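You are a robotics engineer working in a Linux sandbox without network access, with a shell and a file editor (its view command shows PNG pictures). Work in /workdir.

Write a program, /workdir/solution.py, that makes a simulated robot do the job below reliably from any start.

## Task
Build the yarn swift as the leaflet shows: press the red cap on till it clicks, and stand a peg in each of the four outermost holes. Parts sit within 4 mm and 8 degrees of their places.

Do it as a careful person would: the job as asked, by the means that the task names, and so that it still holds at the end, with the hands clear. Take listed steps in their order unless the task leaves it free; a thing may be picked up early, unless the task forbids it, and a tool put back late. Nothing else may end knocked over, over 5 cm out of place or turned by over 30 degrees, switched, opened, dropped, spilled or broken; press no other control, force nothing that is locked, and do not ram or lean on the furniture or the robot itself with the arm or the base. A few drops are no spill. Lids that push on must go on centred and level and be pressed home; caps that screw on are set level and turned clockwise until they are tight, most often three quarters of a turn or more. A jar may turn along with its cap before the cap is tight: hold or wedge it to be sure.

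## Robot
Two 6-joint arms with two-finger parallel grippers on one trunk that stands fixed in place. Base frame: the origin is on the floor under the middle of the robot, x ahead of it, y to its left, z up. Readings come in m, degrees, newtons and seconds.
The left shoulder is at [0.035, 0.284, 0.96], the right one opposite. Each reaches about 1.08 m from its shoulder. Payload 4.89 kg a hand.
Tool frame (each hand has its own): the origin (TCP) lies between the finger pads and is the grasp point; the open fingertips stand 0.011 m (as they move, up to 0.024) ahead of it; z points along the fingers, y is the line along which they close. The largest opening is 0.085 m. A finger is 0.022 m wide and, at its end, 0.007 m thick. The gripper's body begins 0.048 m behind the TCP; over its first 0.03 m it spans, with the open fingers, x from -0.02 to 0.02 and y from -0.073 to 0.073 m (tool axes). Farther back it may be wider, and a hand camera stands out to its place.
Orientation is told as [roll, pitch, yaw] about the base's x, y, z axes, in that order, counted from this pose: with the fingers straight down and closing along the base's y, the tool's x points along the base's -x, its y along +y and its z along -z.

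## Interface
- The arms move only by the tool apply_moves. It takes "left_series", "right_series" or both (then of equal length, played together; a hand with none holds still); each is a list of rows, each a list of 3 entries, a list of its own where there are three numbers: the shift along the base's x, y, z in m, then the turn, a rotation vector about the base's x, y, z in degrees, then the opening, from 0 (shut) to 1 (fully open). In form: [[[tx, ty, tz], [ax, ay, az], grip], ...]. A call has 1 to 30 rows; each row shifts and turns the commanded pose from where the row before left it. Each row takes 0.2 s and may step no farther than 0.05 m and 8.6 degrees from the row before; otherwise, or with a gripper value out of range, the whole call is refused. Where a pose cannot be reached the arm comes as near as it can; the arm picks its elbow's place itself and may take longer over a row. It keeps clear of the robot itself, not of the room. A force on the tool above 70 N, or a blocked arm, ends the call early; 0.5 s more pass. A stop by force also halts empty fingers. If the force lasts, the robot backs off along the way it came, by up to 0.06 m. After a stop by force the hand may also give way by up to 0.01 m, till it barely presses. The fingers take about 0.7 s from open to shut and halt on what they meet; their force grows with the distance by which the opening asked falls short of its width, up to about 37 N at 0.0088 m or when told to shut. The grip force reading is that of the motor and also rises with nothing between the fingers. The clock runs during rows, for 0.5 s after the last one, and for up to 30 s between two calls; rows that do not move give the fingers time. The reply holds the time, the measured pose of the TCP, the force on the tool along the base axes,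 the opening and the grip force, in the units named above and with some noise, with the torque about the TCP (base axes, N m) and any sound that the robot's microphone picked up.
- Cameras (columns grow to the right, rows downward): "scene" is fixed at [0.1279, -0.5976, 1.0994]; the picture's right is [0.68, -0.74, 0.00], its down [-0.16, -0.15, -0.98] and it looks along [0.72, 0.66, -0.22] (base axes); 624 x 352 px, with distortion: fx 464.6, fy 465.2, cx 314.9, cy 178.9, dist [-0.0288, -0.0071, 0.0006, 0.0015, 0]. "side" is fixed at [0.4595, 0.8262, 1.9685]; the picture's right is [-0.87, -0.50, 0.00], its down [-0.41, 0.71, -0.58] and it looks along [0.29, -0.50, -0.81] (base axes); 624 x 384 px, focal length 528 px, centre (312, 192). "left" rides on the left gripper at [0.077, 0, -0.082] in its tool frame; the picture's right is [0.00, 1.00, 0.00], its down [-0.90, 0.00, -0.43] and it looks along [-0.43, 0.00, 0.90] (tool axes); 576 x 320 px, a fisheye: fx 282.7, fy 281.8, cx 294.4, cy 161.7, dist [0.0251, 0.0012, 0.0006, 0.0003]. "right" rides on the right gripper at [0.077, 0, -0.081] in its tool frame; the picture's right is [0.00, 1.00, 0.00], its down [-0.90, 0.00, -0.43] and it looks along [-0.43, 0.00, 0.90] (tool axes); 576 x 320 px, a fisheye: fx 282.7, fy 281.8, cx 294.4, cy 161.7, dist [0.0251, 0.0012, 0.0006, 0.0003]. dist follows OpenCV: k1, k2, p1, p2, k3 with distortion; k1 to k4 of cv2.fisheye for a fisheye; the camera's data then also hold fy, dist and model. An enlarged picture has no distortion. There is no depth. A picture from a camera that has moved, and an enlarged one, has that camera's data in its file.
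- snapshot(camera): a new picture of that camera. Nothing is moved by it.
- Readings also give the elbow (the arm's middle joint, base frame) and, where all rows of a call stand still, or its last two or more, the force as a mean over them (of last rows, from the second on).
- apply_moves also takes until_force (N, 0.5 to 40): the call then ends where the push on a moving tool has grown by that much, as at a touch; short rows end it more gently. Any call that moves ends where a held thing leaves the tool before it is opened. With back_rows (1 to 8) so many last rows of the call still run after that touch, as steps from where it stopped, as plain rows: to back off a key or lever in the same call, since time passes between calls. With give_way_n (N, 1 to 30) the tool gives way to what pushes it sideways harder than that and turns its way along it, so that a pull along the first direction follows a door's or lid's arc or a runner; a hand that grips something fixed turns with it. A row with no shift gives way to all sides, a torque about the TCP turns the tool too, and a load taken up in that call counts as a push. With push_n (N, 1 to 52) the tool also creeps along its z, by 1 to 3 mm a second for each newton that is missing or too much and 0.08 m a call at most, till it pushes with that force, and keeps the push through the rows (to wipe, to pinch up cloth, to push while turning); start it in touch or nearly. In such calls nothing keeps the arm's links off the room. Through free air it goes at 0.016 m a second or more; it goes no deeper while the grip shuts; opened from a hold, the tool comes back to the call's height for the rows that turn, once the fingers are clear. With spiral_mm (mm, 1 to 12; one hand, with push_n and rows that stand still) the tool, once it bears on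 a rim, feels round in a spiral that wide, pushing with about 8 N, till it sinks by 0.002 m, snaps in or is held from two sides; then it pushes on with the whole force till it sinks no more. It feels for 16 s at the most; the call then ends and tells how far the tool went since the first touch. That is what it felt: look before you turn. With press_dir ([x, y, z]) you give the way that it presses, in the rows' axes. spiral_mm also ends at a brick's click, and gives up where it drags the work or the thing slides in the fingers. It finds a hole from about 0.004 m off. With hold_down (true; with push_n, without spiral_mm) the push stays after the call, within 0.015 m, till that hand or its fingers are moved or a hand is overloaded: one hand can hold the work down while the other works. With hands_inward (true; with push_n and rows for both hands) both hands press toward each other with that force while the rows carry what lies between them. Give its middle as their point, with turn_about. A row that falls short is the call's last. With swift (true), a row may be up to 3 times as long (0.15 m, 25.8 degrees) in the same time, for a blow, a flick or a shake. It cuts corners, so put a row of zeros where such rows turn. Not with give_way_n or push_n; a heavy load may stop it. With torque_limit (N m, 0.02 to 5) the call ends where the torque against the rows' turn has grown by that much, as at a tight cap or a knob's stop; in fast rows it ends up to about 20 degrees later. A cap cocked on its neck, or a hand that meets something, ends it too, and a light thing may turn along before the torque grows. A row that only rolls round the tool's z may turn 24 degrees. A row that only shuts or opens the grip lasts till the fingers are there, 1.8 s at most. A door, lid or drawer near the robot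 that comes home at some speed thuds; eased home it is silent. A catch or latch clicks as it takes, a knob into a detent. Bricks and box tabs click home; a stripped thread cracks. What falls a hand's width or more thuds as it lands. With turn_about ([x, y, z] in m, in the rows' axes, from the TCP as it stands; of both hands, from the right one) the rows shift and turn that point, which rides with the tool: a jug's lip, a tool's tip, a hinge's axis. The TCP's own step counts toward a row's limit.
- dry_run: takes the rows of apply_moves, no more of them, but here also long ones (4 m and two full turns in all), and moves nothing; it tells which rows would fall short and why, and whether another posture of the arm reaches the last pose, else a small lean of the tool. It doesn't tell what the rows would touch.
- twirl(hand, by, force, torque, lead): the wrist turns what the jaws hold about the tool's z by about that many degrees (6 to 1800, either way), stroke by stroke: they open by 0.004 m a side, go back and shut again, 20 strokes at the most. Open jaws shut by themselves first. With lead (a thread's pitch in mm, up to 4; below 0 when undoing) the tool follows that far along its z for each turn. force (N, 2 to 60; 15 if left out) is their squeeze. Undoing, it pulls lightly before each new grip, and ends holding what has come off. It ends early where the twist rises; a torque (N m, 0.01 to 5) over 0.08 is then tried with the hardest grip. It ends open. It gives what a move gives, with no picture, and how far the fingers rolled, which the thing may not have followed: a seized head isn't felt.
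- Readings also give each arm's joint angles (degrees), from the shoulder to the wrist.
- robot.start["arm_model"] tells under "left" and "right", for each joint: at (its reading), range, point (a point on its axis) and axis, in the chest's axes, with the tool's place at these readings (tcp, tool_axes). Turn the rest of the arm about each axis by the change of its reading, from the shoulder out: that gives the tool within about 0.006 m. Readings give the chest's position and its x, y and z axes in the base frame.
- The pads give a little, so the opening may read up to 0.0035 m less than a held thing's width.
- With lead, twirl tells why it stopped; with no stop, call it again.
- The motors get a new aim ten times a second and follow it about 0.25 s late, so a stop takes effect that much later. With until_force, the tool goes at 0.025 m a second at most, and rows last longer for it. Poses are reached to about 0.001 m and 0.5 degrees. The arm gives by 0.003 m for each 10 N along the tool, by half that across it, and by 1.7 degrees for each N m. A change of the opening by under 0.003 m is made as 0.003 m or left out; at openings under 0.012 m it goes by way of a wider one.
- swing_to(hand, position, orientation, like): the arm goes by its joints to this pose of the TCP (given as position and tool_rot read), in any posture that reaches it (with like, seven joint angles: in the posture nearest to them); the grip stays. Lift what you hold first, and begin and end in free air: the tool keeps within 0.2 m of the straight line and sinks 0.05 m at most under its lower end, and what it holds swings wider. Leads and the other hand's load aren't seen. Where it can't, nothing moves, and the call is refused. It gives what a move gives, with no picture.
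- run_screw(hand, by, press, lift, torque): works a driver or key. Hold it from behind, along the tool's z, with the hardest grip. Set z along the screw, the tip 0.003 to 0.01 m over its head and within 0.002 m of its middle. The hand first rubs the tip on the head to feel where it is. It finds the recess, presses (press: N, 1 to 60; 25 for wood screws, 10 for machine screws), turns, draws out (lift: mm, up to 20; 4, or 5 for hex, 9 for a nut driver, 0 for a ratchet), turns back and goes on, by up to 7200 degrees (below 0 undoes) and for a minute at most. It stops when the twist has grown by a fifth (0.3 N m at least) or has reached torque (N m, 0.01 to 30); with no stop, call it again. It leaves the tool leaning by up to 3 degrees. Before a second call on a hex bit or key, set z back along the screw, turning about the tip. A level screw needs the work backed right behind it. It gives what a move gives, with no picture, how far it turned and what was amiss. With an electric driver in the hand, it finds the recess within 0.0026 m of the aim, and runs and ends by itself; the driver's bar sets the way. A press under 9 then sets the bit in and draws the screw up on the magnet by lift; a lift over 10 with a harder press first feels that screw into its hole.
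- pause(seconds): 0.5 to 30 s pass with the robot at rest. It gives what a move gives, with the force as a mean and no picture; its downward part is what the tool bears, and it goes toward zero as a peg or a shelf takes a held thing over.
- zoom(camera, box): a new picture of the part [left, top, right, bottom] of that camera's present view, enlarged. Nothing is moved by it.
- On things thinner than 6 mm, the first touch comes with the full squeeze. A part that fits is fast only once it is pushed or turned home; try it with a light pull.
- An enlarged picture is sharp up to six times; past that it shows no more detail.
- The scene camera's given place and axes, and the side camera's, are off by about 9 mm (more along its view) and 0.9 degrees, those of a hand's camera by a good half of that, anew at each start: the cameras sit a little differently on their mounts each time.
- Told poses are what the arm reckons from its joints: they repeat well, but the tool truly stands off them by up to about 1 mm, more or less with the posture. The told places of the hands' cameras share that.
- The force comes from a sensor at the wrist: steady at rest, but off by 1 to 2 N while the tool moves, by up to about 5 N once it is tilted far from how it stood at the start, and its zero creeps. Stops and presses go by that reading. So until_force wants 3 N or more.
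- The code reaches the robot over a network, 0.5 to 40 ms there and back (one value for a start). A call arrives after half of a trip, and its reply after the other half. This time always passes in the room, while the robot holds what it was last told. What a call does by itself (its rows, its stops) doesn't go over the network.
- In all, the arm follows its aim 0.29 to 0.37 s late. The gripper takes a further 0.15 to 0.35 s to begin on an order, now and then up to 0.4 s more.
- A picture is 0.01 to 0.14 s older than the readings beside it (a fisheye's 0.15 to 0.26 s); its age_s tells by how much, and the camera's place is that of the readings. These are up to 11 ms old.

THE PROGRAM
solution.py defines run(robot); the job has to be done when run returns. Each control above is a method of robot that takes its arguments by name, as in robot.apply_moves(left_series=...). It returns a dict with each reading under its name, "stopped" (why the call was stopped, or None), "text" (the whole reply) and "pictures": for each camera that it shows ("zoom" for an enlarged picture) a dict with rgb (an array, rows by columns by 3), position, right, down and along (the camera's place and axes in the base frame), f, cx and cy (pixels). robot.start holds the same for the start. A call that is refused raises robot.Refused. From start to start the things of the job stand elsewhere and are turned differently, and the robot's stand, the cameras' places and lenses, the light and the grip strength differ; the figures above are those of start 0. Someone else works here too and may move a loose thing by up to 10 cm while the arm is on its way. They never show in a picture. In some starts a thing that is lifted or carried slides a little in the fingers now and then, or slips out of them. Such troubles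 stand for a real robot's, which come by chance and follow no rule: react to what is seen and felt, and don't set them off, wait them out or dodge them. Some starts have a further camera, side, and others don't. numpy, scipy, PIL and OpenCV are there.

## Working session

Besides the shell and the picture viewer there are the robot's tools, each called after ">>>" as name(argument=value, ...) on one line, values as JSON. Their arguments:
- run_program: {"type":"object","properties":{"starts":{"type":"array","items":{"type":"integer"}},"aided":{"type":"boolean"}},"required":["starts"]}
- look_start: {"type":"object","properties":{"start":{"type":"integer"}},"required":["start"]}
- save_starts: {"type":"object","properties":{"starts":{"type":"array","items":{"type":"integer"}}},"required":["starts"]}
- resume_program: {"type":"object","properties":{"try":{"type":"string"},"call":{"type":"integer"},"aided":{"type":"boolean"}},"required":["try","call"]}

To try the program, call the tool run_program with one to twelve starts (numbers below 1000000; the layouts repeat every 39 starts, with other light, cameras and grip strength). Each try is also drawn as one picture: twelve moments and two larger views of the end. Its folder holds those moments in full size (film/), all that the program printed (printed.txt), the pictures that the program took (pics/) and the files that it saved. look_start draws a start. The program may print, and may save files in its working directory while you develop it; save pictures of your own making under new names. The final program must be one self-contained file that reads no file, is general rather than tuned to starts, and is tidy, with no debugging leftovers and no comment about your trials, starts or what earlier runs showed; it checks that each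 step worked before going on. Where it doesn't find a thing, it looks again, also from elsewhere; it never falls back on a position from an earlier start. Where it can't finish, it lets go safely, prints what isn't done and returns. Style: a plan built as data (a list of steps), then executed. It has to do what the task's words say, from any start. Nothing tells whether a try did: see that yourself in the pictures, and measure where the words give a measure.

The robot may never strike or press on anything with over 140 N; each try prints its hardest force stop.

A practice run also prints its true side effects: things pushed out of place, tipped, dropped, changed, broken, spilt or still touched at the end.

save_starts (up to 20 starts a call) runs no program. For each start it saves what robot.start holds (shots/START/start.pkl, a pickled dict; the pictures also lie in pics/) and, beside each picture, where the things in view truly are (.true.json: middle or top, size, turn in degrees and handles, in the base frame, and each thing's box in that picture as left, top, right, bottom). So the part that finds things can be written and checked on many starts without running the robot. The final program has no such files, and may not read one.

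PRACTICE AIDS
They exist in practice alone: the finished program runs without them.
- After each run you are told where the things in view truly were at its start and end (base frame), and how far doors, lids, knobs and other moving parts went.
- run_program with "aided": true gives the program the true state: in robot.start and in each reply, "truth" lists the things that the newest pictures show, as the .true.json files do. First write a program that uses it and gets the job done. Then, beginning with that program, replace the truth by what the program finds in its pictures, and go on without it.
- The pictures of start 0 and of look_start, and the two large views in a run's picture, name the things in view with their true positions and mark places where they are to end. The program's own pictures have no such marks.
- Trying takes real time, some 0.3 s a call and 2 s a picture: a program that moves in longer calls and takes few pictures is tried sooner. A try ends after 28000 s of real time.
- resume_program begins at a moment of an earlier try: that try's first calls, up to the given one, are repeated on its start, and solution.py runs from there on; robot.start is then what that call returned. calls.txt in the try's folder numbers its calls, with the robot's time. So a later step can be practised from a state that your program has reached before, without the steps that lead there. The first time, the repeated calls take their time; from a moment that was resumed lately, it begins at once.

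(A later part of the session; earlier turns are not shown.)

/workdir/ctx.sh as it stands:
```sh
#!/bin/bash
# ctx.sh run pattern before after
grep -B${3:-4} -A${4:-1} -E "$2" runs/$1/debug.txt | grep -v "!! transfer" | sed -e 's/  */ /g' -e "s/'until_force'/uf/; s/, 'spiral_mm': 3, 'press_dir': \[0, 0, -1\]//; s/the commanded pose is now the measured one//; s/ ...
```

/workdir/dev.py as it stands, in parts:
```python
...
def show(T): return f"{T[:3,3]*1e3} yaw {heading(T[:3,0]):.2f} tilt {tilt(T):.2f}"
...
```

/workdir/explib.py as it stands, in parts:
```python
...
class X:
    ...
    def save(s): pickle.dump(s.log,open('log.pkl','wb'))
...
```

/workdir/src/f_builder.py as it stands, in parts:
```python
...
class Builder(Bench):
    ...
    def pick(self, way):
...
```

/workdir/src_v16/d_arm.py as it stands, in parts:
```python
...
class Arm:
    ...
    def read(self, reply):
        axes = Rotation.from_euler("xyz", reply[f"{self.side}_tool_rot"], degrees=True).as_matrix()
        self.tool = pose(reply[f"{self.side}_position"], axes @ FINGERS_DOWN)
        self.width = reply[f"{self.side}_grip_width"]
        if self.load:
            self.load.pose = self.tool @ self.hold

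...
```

```bash
cd /workdir && python3 - <<'E'
import re,glob,numpy as np
for f in sorted(glob.glob('runs/01[1-9]_*/debug.txt')):
    L=open(f).read().split('\n'); pick=None
    for i,l in enumerate(L):
        m=re.search(r'\[ *([\d.]+) #\d+\] TRANSFER (.*?) (left|right) cost \S+ pick \[([^\]]*)\].*seat \[([^\]]*)\]',l)
        if m: name=m[2]; pick=np.array(m[4].split(),float); seat=np.array(m[5].split(),float)
        if ' PLACE' in l: t0=float(l[1:7])
        if 'held thing left the tool' in l and not any('DROPPED' in x for x in L[i-2:i+3]) and pick is not None:
            p=np.array(re.search(r'\} \[([^\]]*)\]',l)[1].split(),float)
            print(f[5:16],name,f"t {float(l[1:7])-t0:.1f} dist {np.linalg.norm((p-pick)[:2]):.0f} of {np.linalg.norm((seat-pick)[:2]):.0f} rise {p[2]-pick[2]:.0f}",re.search(r'move \w+ (\d+)',l)[1],re.search(r'row \d+',l)[0])
E
./ctx.sh 019_start94 "not to be made out" 22 14 200 | head -60
```

```text
011_start1/ upper arm t 2.7 dist 143 of 383 rise 125 20 row 8
011_start1/ upper arm t 2.8 dist 153 of 306 rise 125 18 row 9
011_start5/ lower arm t 61.2 dist 1 of 319 rise 50 5 row 5
011_start5/ upper arm t 2.4 dist 84 of 384 rise 126 20 row 6
011_start7/ lower arm t 2.5 dist 160 of 320 rise 126 16 row 9
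012_start12 cross foot t 2.8 dist 101 of 247 rise 141 15 row 7
016_start39 hub t 2.7 dist 78 of 396 rise 140 19 row 6
016_start43 lower arm t 2.6 dist 110 of 320 rise 125 18 row 9
016_start46 lower arm t 2.1 dist 91 of 319 rise 125 16 row 7
016_start55 lower arm t 1.4 dist 1 of 320 rise 99 17 row 4
017_start47 lower arm t 2.0 dist 38 of 319 rise 125 17 row 6
017_start47 peg 1 t 2.3 dist 135 of 353 rise 113 19 row 8
018_start79 cap t 3.0 dist 171 of 388 rise 128 22 row 11
018_start80 cap t 2.8 dist 1 of 491 rise 132 26 row 6
018_start80 cap t 45.0 dist 1 of 135 rise 52 5 row 5
018_start87 lower arm t 1.6 dist 34 of 321 rise 126 16 row 4
019_start79 upper arm t 41.8 dist 1 of 383 rise 50 5 row 5
019_start84 collar t 3.1 dist 170 of 393 rise 140 21 row 10
019_start86 upper arm t 3.6 dist 268 of 382 rise 124 19 row 12
[ 208.8 #107] FOLLOW_UP cross foot [1101. 287. 763.32] yaw -62.0 tilt 0.0
[ 214.3 #111] fit39 CROSS_FOOT [109, 111] sup 0.07 [1098.45 277.85 752.13] yaw -62.0 tilt 1.2 d [ 6.88 -6.55 -11.19] [0.48 1.09 0.03] | yarn swift leaflet err [-100.55 153.85 -120.87] yaw -89.0 tilt 0
[ 214.3 #111] fit40 CROSS_FOOT [109, 111] sup 0.08 [1078.93 298.62 764.33] yaw -59.5 tilt 6.6 d [-20.67 -14.04 -14.45] [0.18 1.08 2.47] | swift arm err [ 178.93 -114.38 -3.67] yaw 0.0 tilt 0 0.7s
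[ 214.3 #111] fit41 CROSS_FOOT [109, 111] sup 0.09 [1075.61 276.47 767.84] yaw -60.4 tilt 6.8 d [ 17.56 -14.09 -0.28] [ 0.17 0.21 -0.84] | swift arm err [ 175.61 -136.53 -0.16] yaw 0.0 tilt 0 0.6s
[ 214.3 #111] SURVEY 
[ 235.2 #124] FOLLOW_UP cross foot [825. 260. 763.32] yaw 2.0 tilt 0.0
[ 244.3 #129] fit42 CROSS_FOOT [127, 129] sup 0.64 [824.67 260.13 761.19] yaw 1.8 tilt 0.4 d [-0.33 0.14 -2.13] [ 0.38 0.11 -0.23] | cross foot err [ 0.67 0.13 -1.81] yaw -178.0 tilt 180 1.2s
[ 244.3 #129] fit43 CROSS_FOOT [127, 129] sup 0.24 [824.26 259.07 770.62] yaw 1.7 tilt 89.7 d [-0.78 -0.7 0.9 ] [-0.3 -0.28 0.13] | cross foot err [ 0.26 -0.93 7.62] yaw -178.0 tilt 180 0.4s
[ 244.3 #129] fit44 CROSS_FOOT [127, 129] sup 0.27 [824.39 258.89 771.09] yaw 1.9 tilt 90.0 d [-0.64 0.23 -1.08] [-0.02 0.15 0.22] | cross foot err [ 0.39 -1.11 8.09] yaw -178.0 tilt 180 1.1s
[ 244.3 #129] fit45 CROSS_FOOT [127, 129] sup 0.63 [824.23 260.27 762.63] yaw 1.8 tilt 0.4 d [-0.43 0.15 -1.08] [-0.01 -0.2 0.02] | cross foot err [ 0.23 0.27 -0.37] yaw -178.0 tilt 180 1.0s
[ 244.3 #129] TRANSFER cross foot left cost 4.3 pick [776.73 258.7 776.82] y2 l10 seat [884.43 95.48 763.21] real 428
[ 244.3 #129] MEASURE_SWIFT left
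[ 253.9 #133] fit46 SPINDLE_FOOT [131, 133] sup 0.79 [885.33 94.31 763.29] yaw -44.7 tilt 0.0 d [ 1.46 -0.19 0.07] [-0. -0. 0.13] | spindle foot err [-0.67 0.31 0.29] yaw -45.0 tilt 0 1.3s
[ 253.9 #133] PICK 
[ 256.3 #134] move left 1 {} [857.7 143.2 957.1] F [-0.5, 0.3, -0.3] T [-0.07, -0.08, -0.01] w 0.0584 []
[ 259.4 #135] CONFIRM cross foot
[ 259.4 #136] fit47 CROSS_FOOT [136] sup 0.77 [824.09 260.07 761.26] yaw 1.8 tilt 0.3 d [-0.16 -0.21 -1.37] [-0.04 0.2 0.02] | cross foot err [ 0.09 0.07 -1.74] yaw -178.0 tilt 180 0.3s
[ 262.9 #137] move left 12 {uf: 6} [776.4 258.9 775.8] F [-0.8, 0.4, -0.7] T [-0.06, -0.14, 0.0] w 0.0584 []
[ 264.9 #138] move left 1 {} [776.5 258.9 775.8] F [-1.7, 0.6, 0.2] T [-0.12, -0.28, -0.01] w 0.044 []
[ 266.6 #139] PLACE 
[ 270.5 #141] fit48 CROSS_FOOT [141] sup 0.53 [885.46 95.24 885.01] yaw 45.0 tilt 0.4 d [-0.23 0.42 -0.03] [ 0.06 -0.43 0.17] | cross foot err [-0.54 0.24 -0.99] yaw -135.0 tilt 180 0.2s
[ 270.5 #141] fit49 CROSS_FOOT [141] sup 0.53 [885.53 95.18 885.29] yaw 45.0 tilt 0.6 d [-0.28 0.33 -0.3 ] [ 0.18 -0.55 0.19] | cross foot err [-0.47 0.18 -0.71] yaw -135.0 tilt 180 0.2s
[ 270.5 #141] !! place the cross foot is not to be made out in the fingers
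[ 270.5 #141] RECOVER False
[ 270.5 #141] PUT_DOWN 
[ 281.4 #143] move left 26 {uf: 5} [815.6 294.9 776.1] F [-1.5, 0.2, -1.1] T [-0.06, -0.18, -0.03] w 0.044 ['stop 25 (left hand): TOUCH']
[ 282.7 #144] move left 1 {} [815.6 295. 776.2] F [-1.1, 0.2, 0.4] T [-0.06, -0.16, -0.01] w 0.0584 []
[ 284.4 #145] FOLLOW_UP cross foot [885.33 94.31 763.29] yaw 45.3 tilt 0.0
[ 291.5 #149] fit50 CROSS_FOOT [147, 149] sup 0.08 [885.01 94.26 765.29] yaw 45.6 tilt 0.8 d [-0.26 0.2 2. ] [-0.76 -0.1 0.34] | yarn swift project board err [-4.99 -0.74 12.29] yaw -90.0 tilt 0 0.5s
[ 291.5 #149] fit51 CROSS_FOOT [147, 149] sup 0.10 [875.72 86.03 767.27] yaw 45.7 tilt 0.4 d [-12.65 1. -12.01] [-0.4 0.06 0.46] | yarn swift project board err [-14.28 -8.97 14.27] yaw -90.0 tilt 0 0.
[ 291.5 #149] FIND cross foot
[ 291.5 #149] SURVEY 
[ 297.2 #151] move left 1 {} [ 639.6 81.1 1030.4] F [-0.3, 0.4, -0.9] T [-0.07, -0.07, -0.02] w 0.0853 []
[ 312.4 #163] FOLLOW_UP cross foot [861. 293. 763.32] yaw -2.0 tilt 0.0
[ 321.7 #168] fit52 CROSS_FOOT [166, 168] sup 0.61 [863.77 295.36 761.35] yaw -0.1 tilt 0.3 d [ 2.69 2.46 -1.97] [0.34 0.06 1.86] | cross foot err [-0.23 0.36 -1.65] yaw 180.0 tilt 180 0.9s
[ 321.7 #168] FOLLOW_UP cross foot [1026. 266. 763.32] yaw -18.0 tilt 0.0
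[ 328.1 #172] fit53 CROSS_FOOT [170, 172] sup 0.08 [1012.04 253.42 763.13] yaw -19.3 tilt 0.5 d [ -9.39 -16.28 -0.19] [ 0.06 0.54 -1.26] | cross foot err [148.04 -41.58 0.13] yaw 180.0 tilt 180 0.5s
```

```bash
cd /workdir && grep -A70 "DROPPED upper" runs/019_start97/debug.txt | grep -E "DROPPED|fit|FOLLOW|SURV" | sed -e 's/  */ /g' | cut -c1-190 | head -24; grep -A12 "DROPPED peg" runs/019_start92/debug.txt | sed -e 's/  */ /g' | cut -c1-190 | head -4; python3 - <<'E'
from PIL import Image
ims=[Image.open(f'/workdir/runs/019_start{s}/film.png') for s in (97,79,96)]
M=Image.new('RGB',(1280,380*3))
for k,i in enumerate(ims): M.paste(i.crop((0,620,1280,1000)),(0,380*k))
M.save('/workdir/tmp/show.png')
E
```

```text
[ 307.8 #135] DROPPED upper arm [843.4 87.4 915. ]
[ 312.4 #138] FOLLOW_UP upper arm [883.84 -3.57 815.46] yaw 46.0 tilt 0.0
[ 323.5 #143] fit53 UPPER_ARM [141, 143] sup 0.17 [873.05 -5.1 815.29] yaw 45.5 tilt 0.8 d [-8.59 6.7 -0.17] [-0.3 0.7 -0.47] | swift arm err [-10.95 -1.1 -4.71] yaw -41.0 tilt 9 0.7s
[ 323.5 #143] fit54 UPPER_ARM [141, 143] sup 0.14 [869.82 -5.22 822.05] yaw 46.6 tilt 1.6 d [-10.92 8.94 -9.4 ] [-0.19 1.57 0.66] | swift arm err [-14.18 -1.22 2.05] yaw -41.0 tilt 9 0.5s
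[ 323.5 #143] SURVEY 
[ 344.5 #158] FOLLOW_UP upper arm [894. 137. 757.73] yaw 34.0 tilt 0.0
[ 351.4 #162] fit55 UPPER_ARM [160, 162] sup 0.23 [884.02 150.33 755.86] yaw 27.6 tilt 0.2 d [-0.83 16.63 -1.87] [ 0.08 0.21 -6.42] | swift arm err [ -0.98 3.33 -39.14] yaw 28.0 tilt 162 0.5
[ 351.4 #162] fit56 UPPER_ARM [160, 162] sup 0.19 [876.66 145.16 806.52] yaw 27.6 tilt 13.0 d [-12.15 16.46 -1.9 ] [ 0.04 -2.54 -6.26] | swift arm err [-8.34 -1.84 11.52] yaw 28.0 tilt 162 0
[ 351.4 #162] fit57 UPPER_ARM [160, 162] sup 0.20 [902.86 160.16 758.58] yaw 27.5 tilt 1.7 d [21.26 -0.01 0.28] [ 0.24 -1.85 -0.06] | swift arm err [ 17.86 13.16 -36.42] yaw 28.0 tilt 162 0.
[ 351.4 #162] FOLLOW_UP upper arm [960. 182. 757.73] yaw 34.0 tilt 0.0
[ 358.1 #166] fit58 UPPER_ARM [164, 166] sup 0.19 [951.66 172.45 759.53] yaw 33.8 tilt 0.8 d [-12.26 -3.26 1.8 ] [ 0.06 0.81 -0.23] | swift arm err [ 66.66 25.45 -35.47] yaw 28.0 tilt 162 2.
[ 358.1 #166] fit59 UPPER_ARM [164, 166] sup 0.17 [971.67 194.75 773.42] yaw 32.8 tilt 2.8 d [15.87 4.04 3.6 ] [-0.32 -1.77 -1.21] | swift arm err [ 86.67 47.75 -21.58] yaw 28.0 tilt 162 2.1
[ 358.1 #166] FOLLOW_UP upper arm [1044. -25. 757.73] yaw -38.0 tilt 0.0
[ 370.9 #171] fit60 UPPER_ARM [169, 171] sup 0.16 [1054.91 -39.14 753.83] yaw -36.0 tilt 1.2 d [17.3 -4.43 -3.89] [-0.26 -1.12 1.95] | yarn swift project board err [164.91 -34.14 0.83] yaw -
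[ 370.9 #171] fit61 UPPER_ARM [169, 171] sup 0.18 [1039.07 -27.03 770.88] yaw -32.3 tilt 5.0 d [-3.13 -4.64 -3.43] [-0.04 0. 5.66] | yarn swift project board err [149.07 -22.03 17.88] yaw -9
[ 370.9 #171] FOLLOW_UP upper arm [1101. 92. 757.73] yaw -2.0 tilt 0.0
[ 384.5 #176] fit62 UPPER_ARM [174, 176] sup 0.10 [1088.41 88.37 755.26] yaw 1.4 tilt 1.6 d [-12.45 -4.06 -2.47] [0.01 1.64 3.35] | yarn swift leaflet err [-118.59 95.37 -117.74] yaw -87.0 t
[ 384.5 #176] fit63 UPPER_ARM [174, 176] sup 0.08 [1088.92 90.83 759.19] yaw -0.1 tilt 3.9 d [-11.6 -1.6 -14.44] [-0.18 -1.07 1.86] | yarn swift leaflet err [-118.08 97.83 -113.81] yaw -87.0
[ 384.5 #176] SURVEY 
[ 403.6 #189] FOLLOW_UP upper arm [894. 137. 757.73] yaw 34.0 tilt 0.0
[ 413.1 #194] fit64 UPPER_ARM [192, 194] sup 0.19 [894.82 148.77 752.18] yaw 29.6 tilt 0.7 d [ 7.26 9.3 -5.55] [-0.04 -0.74 -4.39] | swift arm err [ 9.82 1.77 -42.82] yaw 28.0 tilt 162 1.2s
[ 413.1 #194] fit65 UPPER_ARM [192, 194] sup 0.09 [902.38 149.39 766.78] yaw 34.0 tilt 89.9 d [13.88 3.05 -5.58] [-0.07 0.02 -2.06] | swift arm err [ 17.38 2.39 -28.22] yaw 28.0 tilt 162 0.7
[ 413.1 #194] fit66 UPPER_ARM [192, 194] sup 0.18 [903.07 125.17 772.31] yaw 29.3 tilt 90.2 d [ 0.9 -8.59 -14.88] [-0.14 4.68 0.67] | swift arm err [ 18.07 -21.83 -22.69] yaw 28.0 tilt 162 0
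[ 413.1 #194] fit67 UPPER_ARM [192, 194] sup 0.24 [878.2 145.23 807.25] yaw 27.9 tilt 13.2 d [-11.08 15.66 -0.85] [-0.11 -2.35 -5.91] | swift arm err [-6.8 -1.77 12.25] yaw 28.0 tilt 162 0.5
[ 613.5 #276] DROPPED peg 3 [ 806.4 -214.5 952.7]
[ 614.8 #277] move right 1 {} [ 806.4 -214.5 952.7] F [0.9, -0.4, 0.0] T [0.08, 0.13, 0.07] w 0.0 []
[ 614.8 #277] !! place the peg 3 left the fingers
[ 614.8 #277] !! transfer the peg 3 left the fingers
```

View /workdir/tmp/show.png

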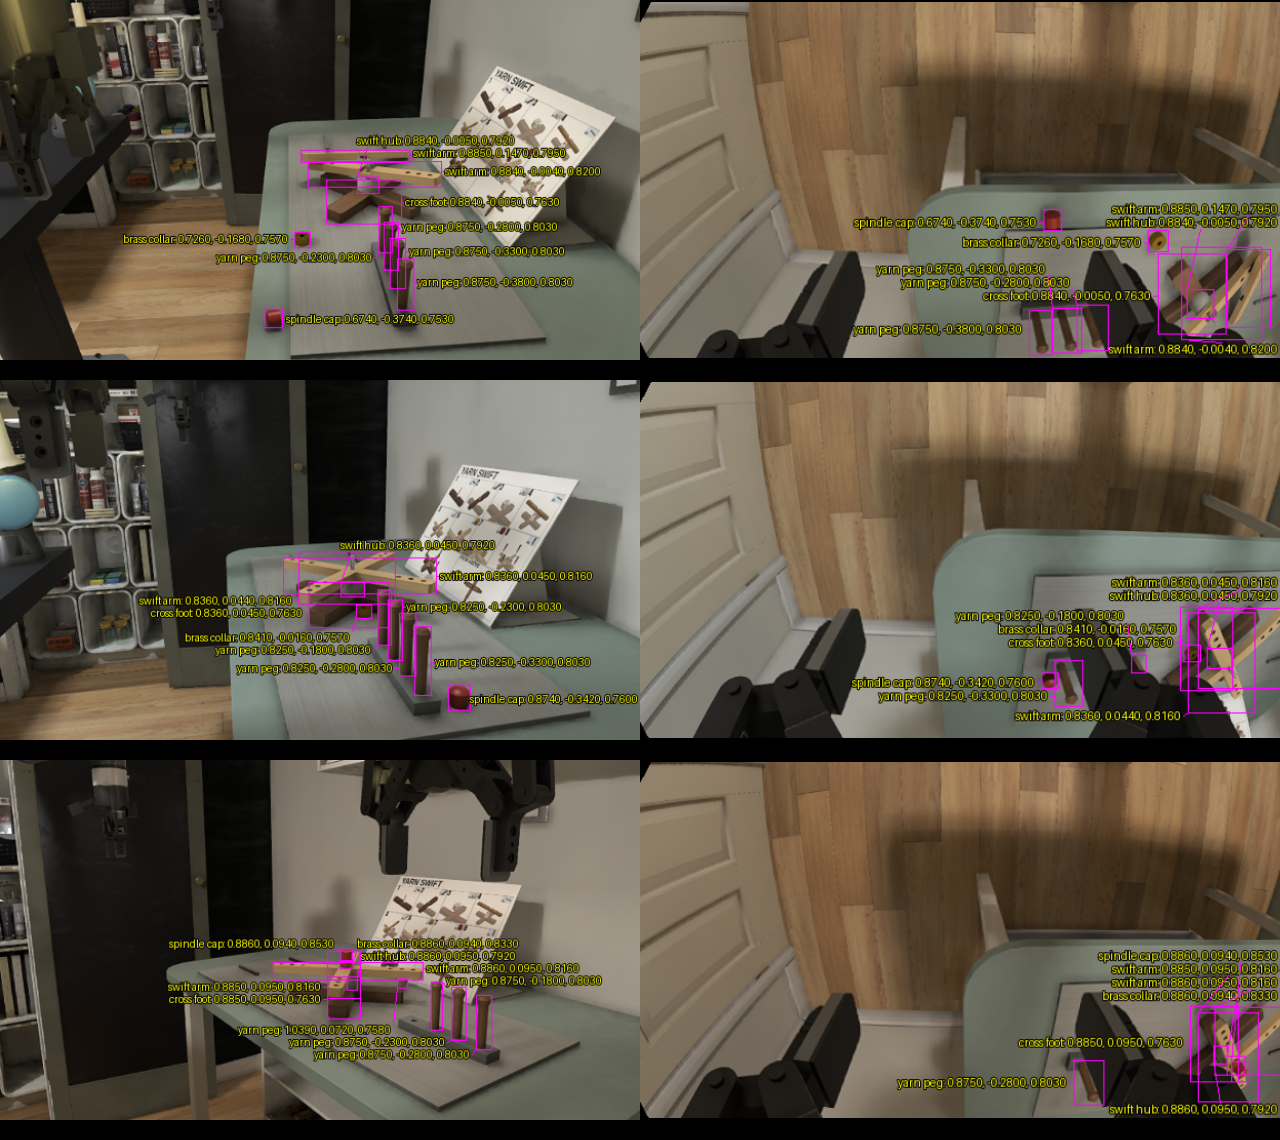

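```bash
cd /workdir; ls; wc -l src/*.py; cat build.py
```

```text
build.py
ctx.sh
dev.py
ed.py
exp_cap.py
explib.py
hack_drop.py
kin.py
ls_starts.py
mont.py
pics
runs
shots
show.py
solution.py
src
src_v11
src_v16
start0
t_ask.py
t_cal.py
t_cal2.py
t_col.py
t_det.py
t_dims.py
t_dims2.py
t_drop.py
t_fing.py
t_fing2.py
t_fing3.py
t_fing4.py
t_fing5.py
t_fing6.py
t_fing7.py
t_ik.py
t_leads.py
t_lie.py
t_loc.py
t_loc2.py
t_map.py
t_ortho.py
t_plan.py
t_refit.py
t_rel.py
t_stat.py
t_sup.py
tmp
truth.py
  282 src/a_geometry.py
  250 src/b_vision.py
   92 src/c_survey.py
  174 src/d_arm.py
  119 src/e_kit.py
  751 src/f_builder.py
   76 src/z_debug.py
 1744 total
import glob,sys
fs=sorted(glob.glob('/workdir/src/[a-f]_*.py'))+([] if 'final' in sys.argv else ['/workdir/src/z_debug.py'])
open('/workdir/solution.py','w').write(''.join(open(f).read() for f in fs))
```

```bash
cd /workdir; cat src/a_geometry.py src/b_vision.py
```

```text
"""Builds the yarn swift: stacks the parts on the spindle, clicks the cap on, stands the pegs.

Every part is found by its colour, measured by fitting its edges in enlarged hand-camera
pictures, measured again in the fingers, and checked once it is in its place.
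Lengths are in metres, angles in degrees, poses are 4 x 4 matrices in the base frame.
"""
import re
from collections import Counter
from contextlib import contextmanager, suppress
from copy import copy
from dataclasses import dataclass, field
from functools import lru_cache
from itertools import product
from typing import Callable

import cv2
import numpy as np
from scipy import ndimage
from scipy.spatial.transform import Rotation

MM = 0.001
UP = np.array([0.0, 0.0, 1.0])
FINGERS_DOWN = np.diag([-1.0, 1.0, -1.0])


# ---------------------------------------------------------------- poses

def pose(position=(0, 0, 0), axes=np.eye(3)):
    result = np.eye(4)
    result[:3, :3], result[:3, 3] = axes, position
    return result


def turn(vector):
    return Rotation.from_rotvec(vector, degrees=True).as_matrix()


def turn_between(start, end):
    return Rotation.from_matrix(end[:3, :3] @ start[:3, :3].T).as_rotvec(degrees=True)


def inverse(frame):
    return pose(-frame[:3, :3].T @ frame[:3, 3], frame[:3, :3].T)


def carry(frame, points):
    return np.asarray(points) @ frame[:3, :3].T + frame[:3, 3]


def raised(frames, height):
    return pose(UP * height) @ frames


def nudged(frame, change, axes=np.eye(3)):
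    """The frame shifted (mm) and turned about its origin (degrees) along the given axes."""
    return pose(frame[:3, 3] + axes @ change[:3] * MM, turn(axes @ change[3:]) @ frame[:3, :3])


def change_between(start, end, axes):
    return np.r_[(end - start)[:3, 3] @ axes / MM, turn_between(start, end) @ axes]


def between(start, end, share):
    return pose(start[:3, 3] + share * (end - start)[:3, 3], turn(share * turn_between(start, end)) @ start[:3, :3])


def level(position, yaw=0.0):
    return pose(position, turn(UP * yaw))


def levelled(frame):
    return level(frame[:3, 3], heading(frame[:3, 0]))


def tool_axes(yaw, lean):
    """Fingers leaning towards the yaw; a positive lean lowers the hand camera."""
    return turn(UP * yaw) @ turn([0, -lean, 0]) @ FINGERS_DOWN


def unit(vectors):
    vectors = np.asarray(vectors, float)
    return vectors / np.maximum(np.linalg.norm(vectors, axis=-1, keepdims=True), 1e-12)


def dot(first, second):
    return np.sum(first * second, -1)


def heading(vector):
    return np.degrees(np.arctan2(vector[1], vector[0]))


def tilt(frame):
    return np.degrees(np.arccos(np.clip(frame[2, 2], -1, 1)))


def wrapped(angle, period=360.0):
    return (angle + period / 2) % period - period / 2


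def apart(first, second):
    return np.linalg.norm(first[:3, 3] - second[:3, 3])


def line(start, end, spacing):
    """Evenly spread points between two points, the ends left out."""
    start, end = np.asarray(start, float), np.asarray(end, float)
    count = max(1, int(np.linalg.norm(end - start) / spacing))
    return start + ((np.arange(count) + 0.5) / count)[:, None] * (end - start)


# ---------------------------------------------------------------- shapes

def edge_rows(points, tangents, first, second):
    """Edge samples: point, tangent and the normals of the two faces that meet there."""
    return np.stack(np.broadcast_arrays(points, unit(tangents), unit(first), unit(second)), 1)


def spokes(count):
    angles = np.arange(count) * 2 * np.pi / count
    return np.stack([np.cos(angles), np.sin(angles), np.zeros(count)], 1)


def hole_rim(centre, radius, normal):
    out = spokes(28)
    return edge_rows(centre + radius * out, np.cross(UP, out), normal, normal)


def prism_edges(corners, bottom, top, spacing):
    corners = np.array([[x, y, 0.0] for x, y in corners])
    sides = np.roll(corners, -1, 0) - corners
    normals = np.cross(sides, UP)
    rows = []
    for corner, side, normal, before in zip(corners, sides, normals, np.roll(normals, 1, 0)):
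        along = line(corner, corner + side, spacing)
        rows += [edge_rows(along + top * UP, side, UP, normal),
                 edge_rows(along + bottom * UP, side, -UP, normal),
                 edge_rows(line(corner + bottom * UP, corner + top * UP, spacing), UP, before, normal)]
    return np.concatenate(rows)


def outside_distance(across, along):
    return np.hypot(np.maximum(across, 0), np.maximum(along, 0)) + np.minimum(np.maximum(across, along), 0)


class Block:
    """A plain box round its origin."""

    def __init__(self, length, width, height):
        self.length, self.width, self.height = length, width, height
        corners = np.array([(1, -1), (1, 1), (-1, 1), (-1, -1)]) * [length / 2, width / 2]
        self.edges = prism_edges(corners, -height / 2, height / 2, 8 * MM)

    def distance(self, points):
        over = np.abs(points) - np.array([self.length, self.width, self.height]) / 2
        return outside_distance(outside_distance(over[..., 0], over[..., 1]), over[..., 2])


class Round:
    """A turned part round its middle; the profile lists (radius, height) in mm from the bottom up."""

    def __init__(self, profile, bores=(0, 0)):
        profile = np.array(profile, float) * MM
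        self.height = profile[-1, 1]
        self.radii, self.levels = profile[:, 0], profile[:, 1] - self.height / 2
        self.length = self.width = 2 * self.radii.max()
        out = spokes(60)
        round_about = np.cross(UP, out)
        steps = np.diff(profile, axis=0)
        normals = [-UP] + [rise * out - flare * UP for flare, rise in steps] + [UP]
        rings = [radius * out + height * UP for radius, height in zip(self.radii, self.levels)]
        rows = []
        for index, ring in enumerate(rings):
            below, above = unit(normals[index]), unit(normals[index + 1])
            if np.sum(np.cross(above, below) * round_about) > 0:
                rows.append(edge_rows(ring, round_about, below, above)[::1 if self.radii[index] > 7 * MM else 3])
        ahead, behind = turn(UP * 3), turn(UP * -3)
        for low, high, normal, step in zip(rings, rings[1:], normals[1:], steps):
            if step[1] > MM:
                for share in line([0], [1], 1.5 * MM / np.hypot(*step)):
                    rows.append(edge_rows(low + share * (high - low), high - low, normal @ ahead, normal @ behind))
        for bore, side in zip(bores, (-1, 1)):
            if bore:
                rows.append(hole_rim(side * UP * self.height / 2, bore * MM / 2, side * UP))
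        self.edges = np.concatenate(rows)

    def distance(self, points):
        radius = np.interp(points[..., 2], self.levels, self.radii)
        return outside_distance(np.hypot(points[..., 0], points[..., 1]) - radius,
                                np.abs(points[..., 2]) - self.height / 2)


class Bar:
    """A bar along x with cut corners and a half-lap notch on its top (side 1) or bottom (side -1)."""

    def __init__(self, size, corner, notch, side, holes=(), bore=0, spindle=None):
        self.length, self.width, self.height = np.array(size) * MM
        self.corner, self.notch, self.side, self.spindle = corner * MM, notch * MM, side, spindle
        x, y, z, n, c = self.length / 2, self.width / 2, self.height / 2, self.notch / 2, self.corner
        end = np.array([(n, -y), (x - c, -y), (x, c - y), (x, y - c), (x - c, y), (n, y)])
        middle = [(n, -y), (n, y), (-n, y), (-n, -y)]
        rows = np.concatenate([prism_edges(end, -z, z, 2.5 * MM), prism_edges(-end, -z, z, 2.5 * MM),
                               prism_edges(middle, *sorted((0, -side * z)), 2.5 * MM)])
        probe = 0.3 * MM * (rows[:, 2] - rows[:, 3])
        rows = [rows[(self.wood(rows[:, 0] + probe) > 0) & (self.wood(rows[:, 0] - probe) > 0)]]
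        for face in (UP, -UP):
            for offset, diameter in holes:
                rows += [hole_rim(face * z + [way * offset * MM, 0, 0], diameter * MM / 2, face) for way in (1, -1)]
            if bore:
                rows.append(hole_rim(face * z * (face[2] != side), bore * MM / 2, face))
        if spindle:
            rows.append(spindle.edges + np.array([UP * spindle.height / 2, 0 * UP, 0 * UP, 0 * UP]))
        self.edges = np.concatenate(rows)

    def waist(self):
        """The same bar with only the edges about its notch."""
        waist = copy(self)
        waist.edges = self.edges[np.abs(self.edges[:, 0, 0]) < self.notch / 2 + MM]
        return waist

    def wood(self, points):
        x, y = np.abs(points[..., 0]) - self.length / 2, np.abs(points[..., 1]) - self.width / 2
        plan = np.maximum(outside_distance(x, y), (x + y + self.corner) / np.sqrt(2))
        notch = np.maximum(np.abs(points[..., 0]) - self.notch / 2, -self.side * points[..., 2])
        return np.maximum(outside_distance(plan, np.abs(points[..., 2]) - self.height / 2), -notch)

    def distance(self, points):
        if not self.spindle:
            return self.wood(points)
        return np.minimum(self.wood(points), self.spindle.distance(points - UP * self.spindle.height / 2))


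@dataclass(eq=False)
class Thing:
    shape: object
    pose: np.ndarray = None

    def distance(self, points):
        return self.shape.distance(carry(inverse(self.pose), points))

    def outline(self):
        return carry(self.pose, self.shape.edges[:, 0])


def fingertip_reach(width):
    """How far the fingertips stand ahead of the TCP at this opening."""
    return np.sqrt(0.0571 ** 2 - (width / 2 - 0.0049) ** 2) - 0.0320


class Pads:
    """The edges of the wide open fingertips that the hand's own camera sees, in the tool frame."""

    def __init__(self):
        strokes = np.array([[(-10.6, 42.65, -20), (-10.6, 42.65, 6)], [(-8, 42.65, 10.7), (7, 42.65, 10.7)],
                            [(11, 44.3, -24), (11, 44.3, 6)], [(11, 49.45, -24), (11, 49.45, -3)],
                            [(11, 45, -26.5), (11, 48.5, -26.5)]]) * MM
        self.edges = np.concatenate([edge_rows(line(start, end, 0.7 * MM), end - start, (1, 0, -1), (1, 0, -1))
                                     for start, end in np.r_[strokes, strokes * (1, -1, 1)]])

    def distance(self, points):
        return np.ones(points.shape[:-1])


PADS = Pads()


@lru_cache
def gripper_balls(width):
    """The gripper as rows of (x, y, z, radius) in its tool frame."""
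    gap, tip = width / 2 / MM, fingertip_reach(width) / MM
    finger = [(x, gap + 3.5, tip - z, 3.5) for x in (-7.5, -2.5, 2.5, 7.5) for z in np.arange(3.5, 35, 6)]
    finger += [(x, gap + y, tip, 0) for x in (-11, 11) for y in (0, 7)]
    finger += [(x, gap + 9, tip - z, 4.5) for x in (-5, 5) for z in (10, 18, 26, 34)]
    finger += [(x, y, z, 7.5) for x in (-6, 6)
               for y, z in np.linspace((gap + 22, tip - 48), (56.5 + gap / 8, -62 - gap * 0.58), 6)]
    finger += [(x, y, z, 6) for x in (-13, 0, 13) for y, z in np.linspace((gap + 7, tip - 42), (13, -77), 6)]
    finger += [(0, 8, -59, 11), (0, 16, -72, 16), (0, 25, -85, 18)]
    balls = finger + [(x, -y, z, r) for x, y, z, r in finger]
    balls += [(x, y, -108, 8) for x, y, _ in 30 * spokes(14)]
    balls += [(0, 0, z, 42) for z in (-142, -175, -208, -242)]
    balls += [(80, 0, -99, 21), (55, 0, -113, 9), (-42, 0, -95, 19), (-42, 0, -110, 19)]
    return np.array(balls) * MM


# ---------------------------------------------------------------- pictures and edge fitting

VIEW_SPREAD = (0.8, 0.8, 0.8, 0.25, 0.25, 0.25)     # by how much views from different postures may disagree


def sample(image, pixels):
    """Bilinear samples of an image at pixels of shape (rows, columns, 2)."""
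    pixels = pixels.astype(np.float32)
    return cv2.remap(image, pixels[..., 0], pixels[..., 1], cv2.INTER_LINEAR)


def told_frame(picture):
    axes = np.stack([picture["right"], picture["down"], picture["along"]], 1)
    return pose(picture["position"], Rotation.from_matrix(axes).as_matrix())


def to_pixels(lens, points):
    """Pixels of points that are given in the camera's axes."""
    x, y, z = np.moveaxis(points, -1, 0)
    if lens.get("model") == "fisheye":
        radius = np.maximum(np.hypot(x, y), 1e-9)
        angle = np.arctan2(radius, z)
        scale = angle * np.polyval([*lens["dist"][::-1], 1], np.minimum(angle, 1.6) ** 2) / radius
    else:
        scale = 1 / np.maximum(z, 1e-3)
    return np.stack([lens["f"] * x * scale + lens["cx"], lens.get("fy", lens["f"]) * y * scale + lens["cy"]], -1) - 0.5


class Sight:
    """What a hand camera can see; `mount` is where that camera truly sits against its told place."""

    def __init__(self, lens, told, mount, tool, width, load):
        self.lens, self.told, self.mount, self.tool, self.load = lens, told, mount, tool, load
        self.size = np.array(lens["rgb"].shape[1::-1])
        balls = gripper_balls(width)
        balls = balls[balls[:, 2] > -0.08]
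        self.fingers, self.finger_radii = carry(tool, balls[:, :3]), balls[:, 3] + 2 * MM

    @property
    def frame(self):
        return self.told @ self.mount

    @property
    def eye(self):
        return self.frame[:3, 3]

    def pixels(self, points):
        return to_pixels(self.lens, carry(inverse(self.frame), points))

    def pixels_per_mm(self, point):
        return self.lens["f"] * MM / np.linalg.norm(point - self.eye)

    def frames(self, pixels, margin=3):
        return np.all((pixels > margin) & (pixels < self.size - 1 - margin), -1)

    def shows(self, points, thing, others):
        """Which of a thing's points are in the picture and hidden neither by the fingers, their load, nor a thing."""
        ranges = np.linalg.norm(points - self.eye, axis=1)
        rays = (points - self.eye) / ranges[:, None]
        fingers = self.fingers - self.eye
        along = rays @ fingers.T
        grazed = (fingers ** 2).sum(1) - along ** 2 < self.finger_radii ** 2
        covered = np.any(grazed & (along < ranges[:, None] + 2 * MM), 1) & (thing.shape is not PADS)
        shown = self.frames(self.pixels(points)) & ~covered
        steps = np.minimum(np.r_[1, 2, 3.5, 5:80:3, 80:330:7] * MM, ranges[shown, None])
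        path = points[shown, None] - steps[..., None] * rays[shown, None]
        clear = np.ones(len(path), bool)
        load = [self.load] if self.load and self.load.shape is not thing.shape else []
        for body in (thing, *others, *load):
            if len(path) and body.distance(path[::5, ::4]).min() < 0.025:
                clear &= body.distance(path).min(1) > -0.3 * MM
        shown[shown] = clear
        return shown

    def facing(self, thing):
        """The thing's edge samples that face the camera, and which of them belong to an outline."""
        rows = thing.shape.edges
        sight = carry(inverse(thing.pose), self.eye) - rows[:, 0]
        first, second = (np.sum(rows[:, column] * unit(sight), 1) for column in (2, 3))
        fold = np.sum(rows[:, 2] * rows[:, 3], 1)
        outline = (first * second < 0) | ((fold > 0.9999) & (first > 0.15))
        wanted = outline | ((fold < 0.8) & (first > 0) & (second > 0))
        return rows[wanted], outline[wanted]

    def edges(self, thing, others):
        """Of the edge samples that face the camera, those that nothing hides."""
        rows, outline = self.facing(thing)
        shown = self.shows(carry(thing.pose, rows[:, 0]), thing, others)
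        return rows[shown], outline[shown]

    def trace(self, frame, rows):
        """Pixels of edge samples and the edges' normals there."""
        pixels = self.pixels(carry(frame, rows[:, 0]))
        along = unit(self.pixels(carry(frame, rows[:, 0] + 0.1 * MM * rows[:, 1])) - pixels)
        return pixels, along[:, ::-1] * [1, -1]


class View(Sight):
    """A picture of a hand camera, prepared for finding edges."""

    def __init__(self, picture, *hand):
        super().__init__(picture, told_frame(picture), *hand)
        self.rgb = cv2.GaussianBlur(picture["rgb"].astype(np.float32), (0, 0), 1.0)
        self.slopes = [cv2.Sobel(self.rgb, -1, *order, scale=1 / 8) for order in ((1, 0), (0, 1))]
        self.steepness = np.sqrt(sum((slope ** 2).sum(2) for slope in self.slopes))
        self.faint = max(1.0, 2.5 * np.median(self.steepness))

    def nearest_edges(self, pixels, normals, reach):
        """For each sample the offset to the likeliest edge along its normal, and how clear that edge is."""
        offsets = np.arange(-reach - 1, reach + 1.1, 0.5)
        probes = pixels[:, None] + offsets[:, None] * normals[:, None]
        across, down = (sample(slope, probes) for slope in self.slopes)
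        nx, ny = normals[:, None, :1], normals[:, None, 1:]
        rise = np.linalg.norm(across * nx + down * ny, axis=2)
        skew = np.linalg.norm(across * ny - down * nx, axis=2)
        left, middle, right = rise[:, :-4], rise[:, 2:-2], rise[:, 4:]
        peak = (middle >= rise[:, 1:-3]) & (middle > rise[:, 3:-1]) & (middle > self.faint)
        peak &= middle > 1.5 * skew[:, 2:-2]
        clarity = peak * middle / (middle + 2 * self.faint)
        best = np.argmax(clarity * np.exp(-(offsets[2:-2] / reach) ** 2), 1)
        left, middle, right, clarity = (a[np.arange(len(best)), best] for a in (left, middle, right, clarity))
        fraction = np.clip((right - left) / np.maximum(2 * (2 * middle - left - right), 1e-6), -0.5, 0.5)
        return offsets[2:-2][best] + fraction, clarity

    def edge_directions(self, blur):
        """A blurred map of the doubled angle of the picture's edges."""
        across, down = self.slopes
        doubled = np.dstack([(across ** 2 - down ** 2).sum(2), 2 * (across * down).sum(2)])
        return cv2.GaussianBlur(doubled / (self.steepness ** 2 + (2 * self.faint) ** 2)[..., None], (0, 0), blur)


@dataclass
class Fit:
    pose: np.ndarray
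    support: float
    matches: list = field(default_factory=list)


def sweep(views, thing, others, spread, axes):
    """The pose within the spread whose edges lie best on the pictures' edges, by a narrowing random search."""
    traced, rng = [], np.random.default_rng(0)
    for view in views:
        rows, outline = view.edges(thing, others)
        keep = rng.permutation(len(rows))[:160]
        if len(keep):
            nx, ny = view.trace(thing.pose, rows[keep])[1].T
            doubled = np.stack([nx * nx - ny * ny, 2 * nx * ny], 1) * (0.5 + 0.5 * outline[keep, None])
            traced.append((view, rows[keep, 0] @ thing.pose[:3, :3].T, doubled))
    if not traced:
        return thing.pose
    changes = rng.normal(size=(1500, 6)) * spread
    changes[0] = 0
    for share in (0.3, 0.18, 0.1, 0.05):
        turns = Rotation.from_rotvec(changes[:, 3:] @ axes.T, degrees=True).as_matrix()
        origins = thing.pose[:3, 3] + changes[:, :3] @ axes.T * MM
        scores = 0
        for view, points, doubled in traced:
            blur = np.clip(share * spread[:3].max() * view.pixels_per_mm(thing.pose[:3, 3]) * 0.6, 1.5, 12)
            pixels = view.pixels(points @ turns.transpose(0, 2, 1) + origins[:, None])
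            scores = scores + np.sum(sample(view.edge_directions(blur), pixels) * doubled, (1, 2))
        best = changes[np.argsort(-scores)[:30]]
        changes = np.r_[best, best[rng.integers(30, size=700)] + rng.normal(size=(700, 6)) * spread * share]
    return nudged(thing.pose, best[0], axes)


def match_edges(views, thing, others, reach):
    """Pairs the thing's edge samples with picture edges within reach (mm); also the share that lies on one."""
    matches, found, expected = [], 0.0, 0.0
    for view in views:
        rows, outline = view.edges(thing, others)
        if len(rows):
            pixels, normals = view.trace(thing.pose, rows)
            scale = view.pixels_per_mm(thing.pose[:3, 3])
            offsets, clarity = view.nearest_edges(pixels, normals, max(2, round(reach * scale)))
            on_edge = (clarity > 0) & (np.abs(offsets) < 0.8 + 0.15 * scale)
            found += np.sum(on_edge * (0.3 + 0.7 * outline))
            expected += np.sum(0.3 + 0.7 * outline)
            matches.append((view, rows[:, 0], pixels + offsets[:, None] * normals, normals, clarity))
    return matches, found / max(expected, 40)


def misfit(matches, frame):
    return np.concatenate([np.sum((view.pixels(carry(frame, points)) - pixels) * normals, 1)
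                           for view, points, pixels, normals, _ in matches])


def settle(errors_of, matches, start, spread, slack):
    """Robust least squares for a change that is expected within the spread; slack is in pixels."""
    change = np.array(start, float)
    clarity = np.concatenate([match[4] for match in matches])
    for _ in range(4):
        errors = errors_of(change)
        slopes = np.stack([(errors_of(change + 0.01 * step) - errors) / 0.01 for step in np.eye(len(change))], 1)
        weights = clarity / (1 + (errors / slack) ** 2) ** 2 / slack ** 2 * min(1, 60 * len(matches) / len(errors))
        change -= np.linalg.solve(slopes.T @ (slopes * weights[:, None]) + np.diag(spread ** -2.0),
                                  slopes.T @ (weights * errors) + change / spread ** 2)
    return change


def polish(views, thing, others, spread, axes, expected):
    """Moves the thing onto the pictures' edges, holding it to the expected pose as the spread says."""
    change = change_between(expected, thing.pose, axes)
    scale = max(view.pixels_per_mm(expected[:3, 3]) for view in views)
    for reach in (1.6, 1.0, 0.6, 0.4):
        matches, _ = match_edges(views, thing, others, reach)
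        if not matches:
            return Fit(expected, 0.0)
        change = settle(lambda c: misfit(matches, nudged(expected, c, axes)), matches, change, spread,
                        max(0.8, 0.4 * reach * scale))
        thing.pose = nudged(expected, change, axes)
    matches, support = match_edges(views, thing, others, 0.4)
    return Fit(thing.pose, support, matches)


def fit(views, shape, guess, spread, others=(), axes=np.eye(3)):
    """The best fitting pose of a shape near the guess; spread is in mm and degrees along the axes."""
    spread = np.array(spread, float)
    starts = (guess, sweep(views, Thing(shape, guess), others, spread, axes))
    best = max((polish(views, Thing(shape, start), others, spread, axes, guess) for start in starts),
               key=lambda candidate: candidate.support)
    if len(views) == 1 or best.support < 0.25:
        return best
    singles = [fit([view], shape, best.pose, np.maximum(VIEW_SPREAD, spread / 5), others, axes) for view in views]
    singles = [single for single in singles if single.matches]
    matches = [single.matches[0] for single in singles]
    change = settle(lambda c: misfit(matches, nudged(guess, c, axes)), matches, change_between(guess, best.pose, axes),
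                    spread, 3 * views[0].pixels_per_mm(guess[:3, 3]))
    support = np.average([single.support for single in singles], weights=[len(match[1]) for match in matches])
    return Fit(nudged(guess, change, axes), support, matches)


def calibrate(views):
    """Corrects the views' common camera mount so that the open fingertips lie where they show, if they do."""
    mount = views[0].mount
    fits = [fit([view], PADS, view.tool, (7, 7, 7, 0.4, 0.4, 0.4)) for view in views]
    matches = [match for found in fits if found.support > 0.7 for match in found.matches]
    if not matches:
        return False

    def errors_of(change):
        mount[:] = nudged(np.eye(4), change)
        return np.concatenate([misfit([match], match[0].tool) for match in matches])

    change = np.zeros(6)
    for slack in (30, 3, 0.3):
        change = settle(errors_of, matches, change, np.array([8, 8, 8, 1, 1, 1]), slack)
    mount[:] = nudged(np.eye(4), change)
    return True
```

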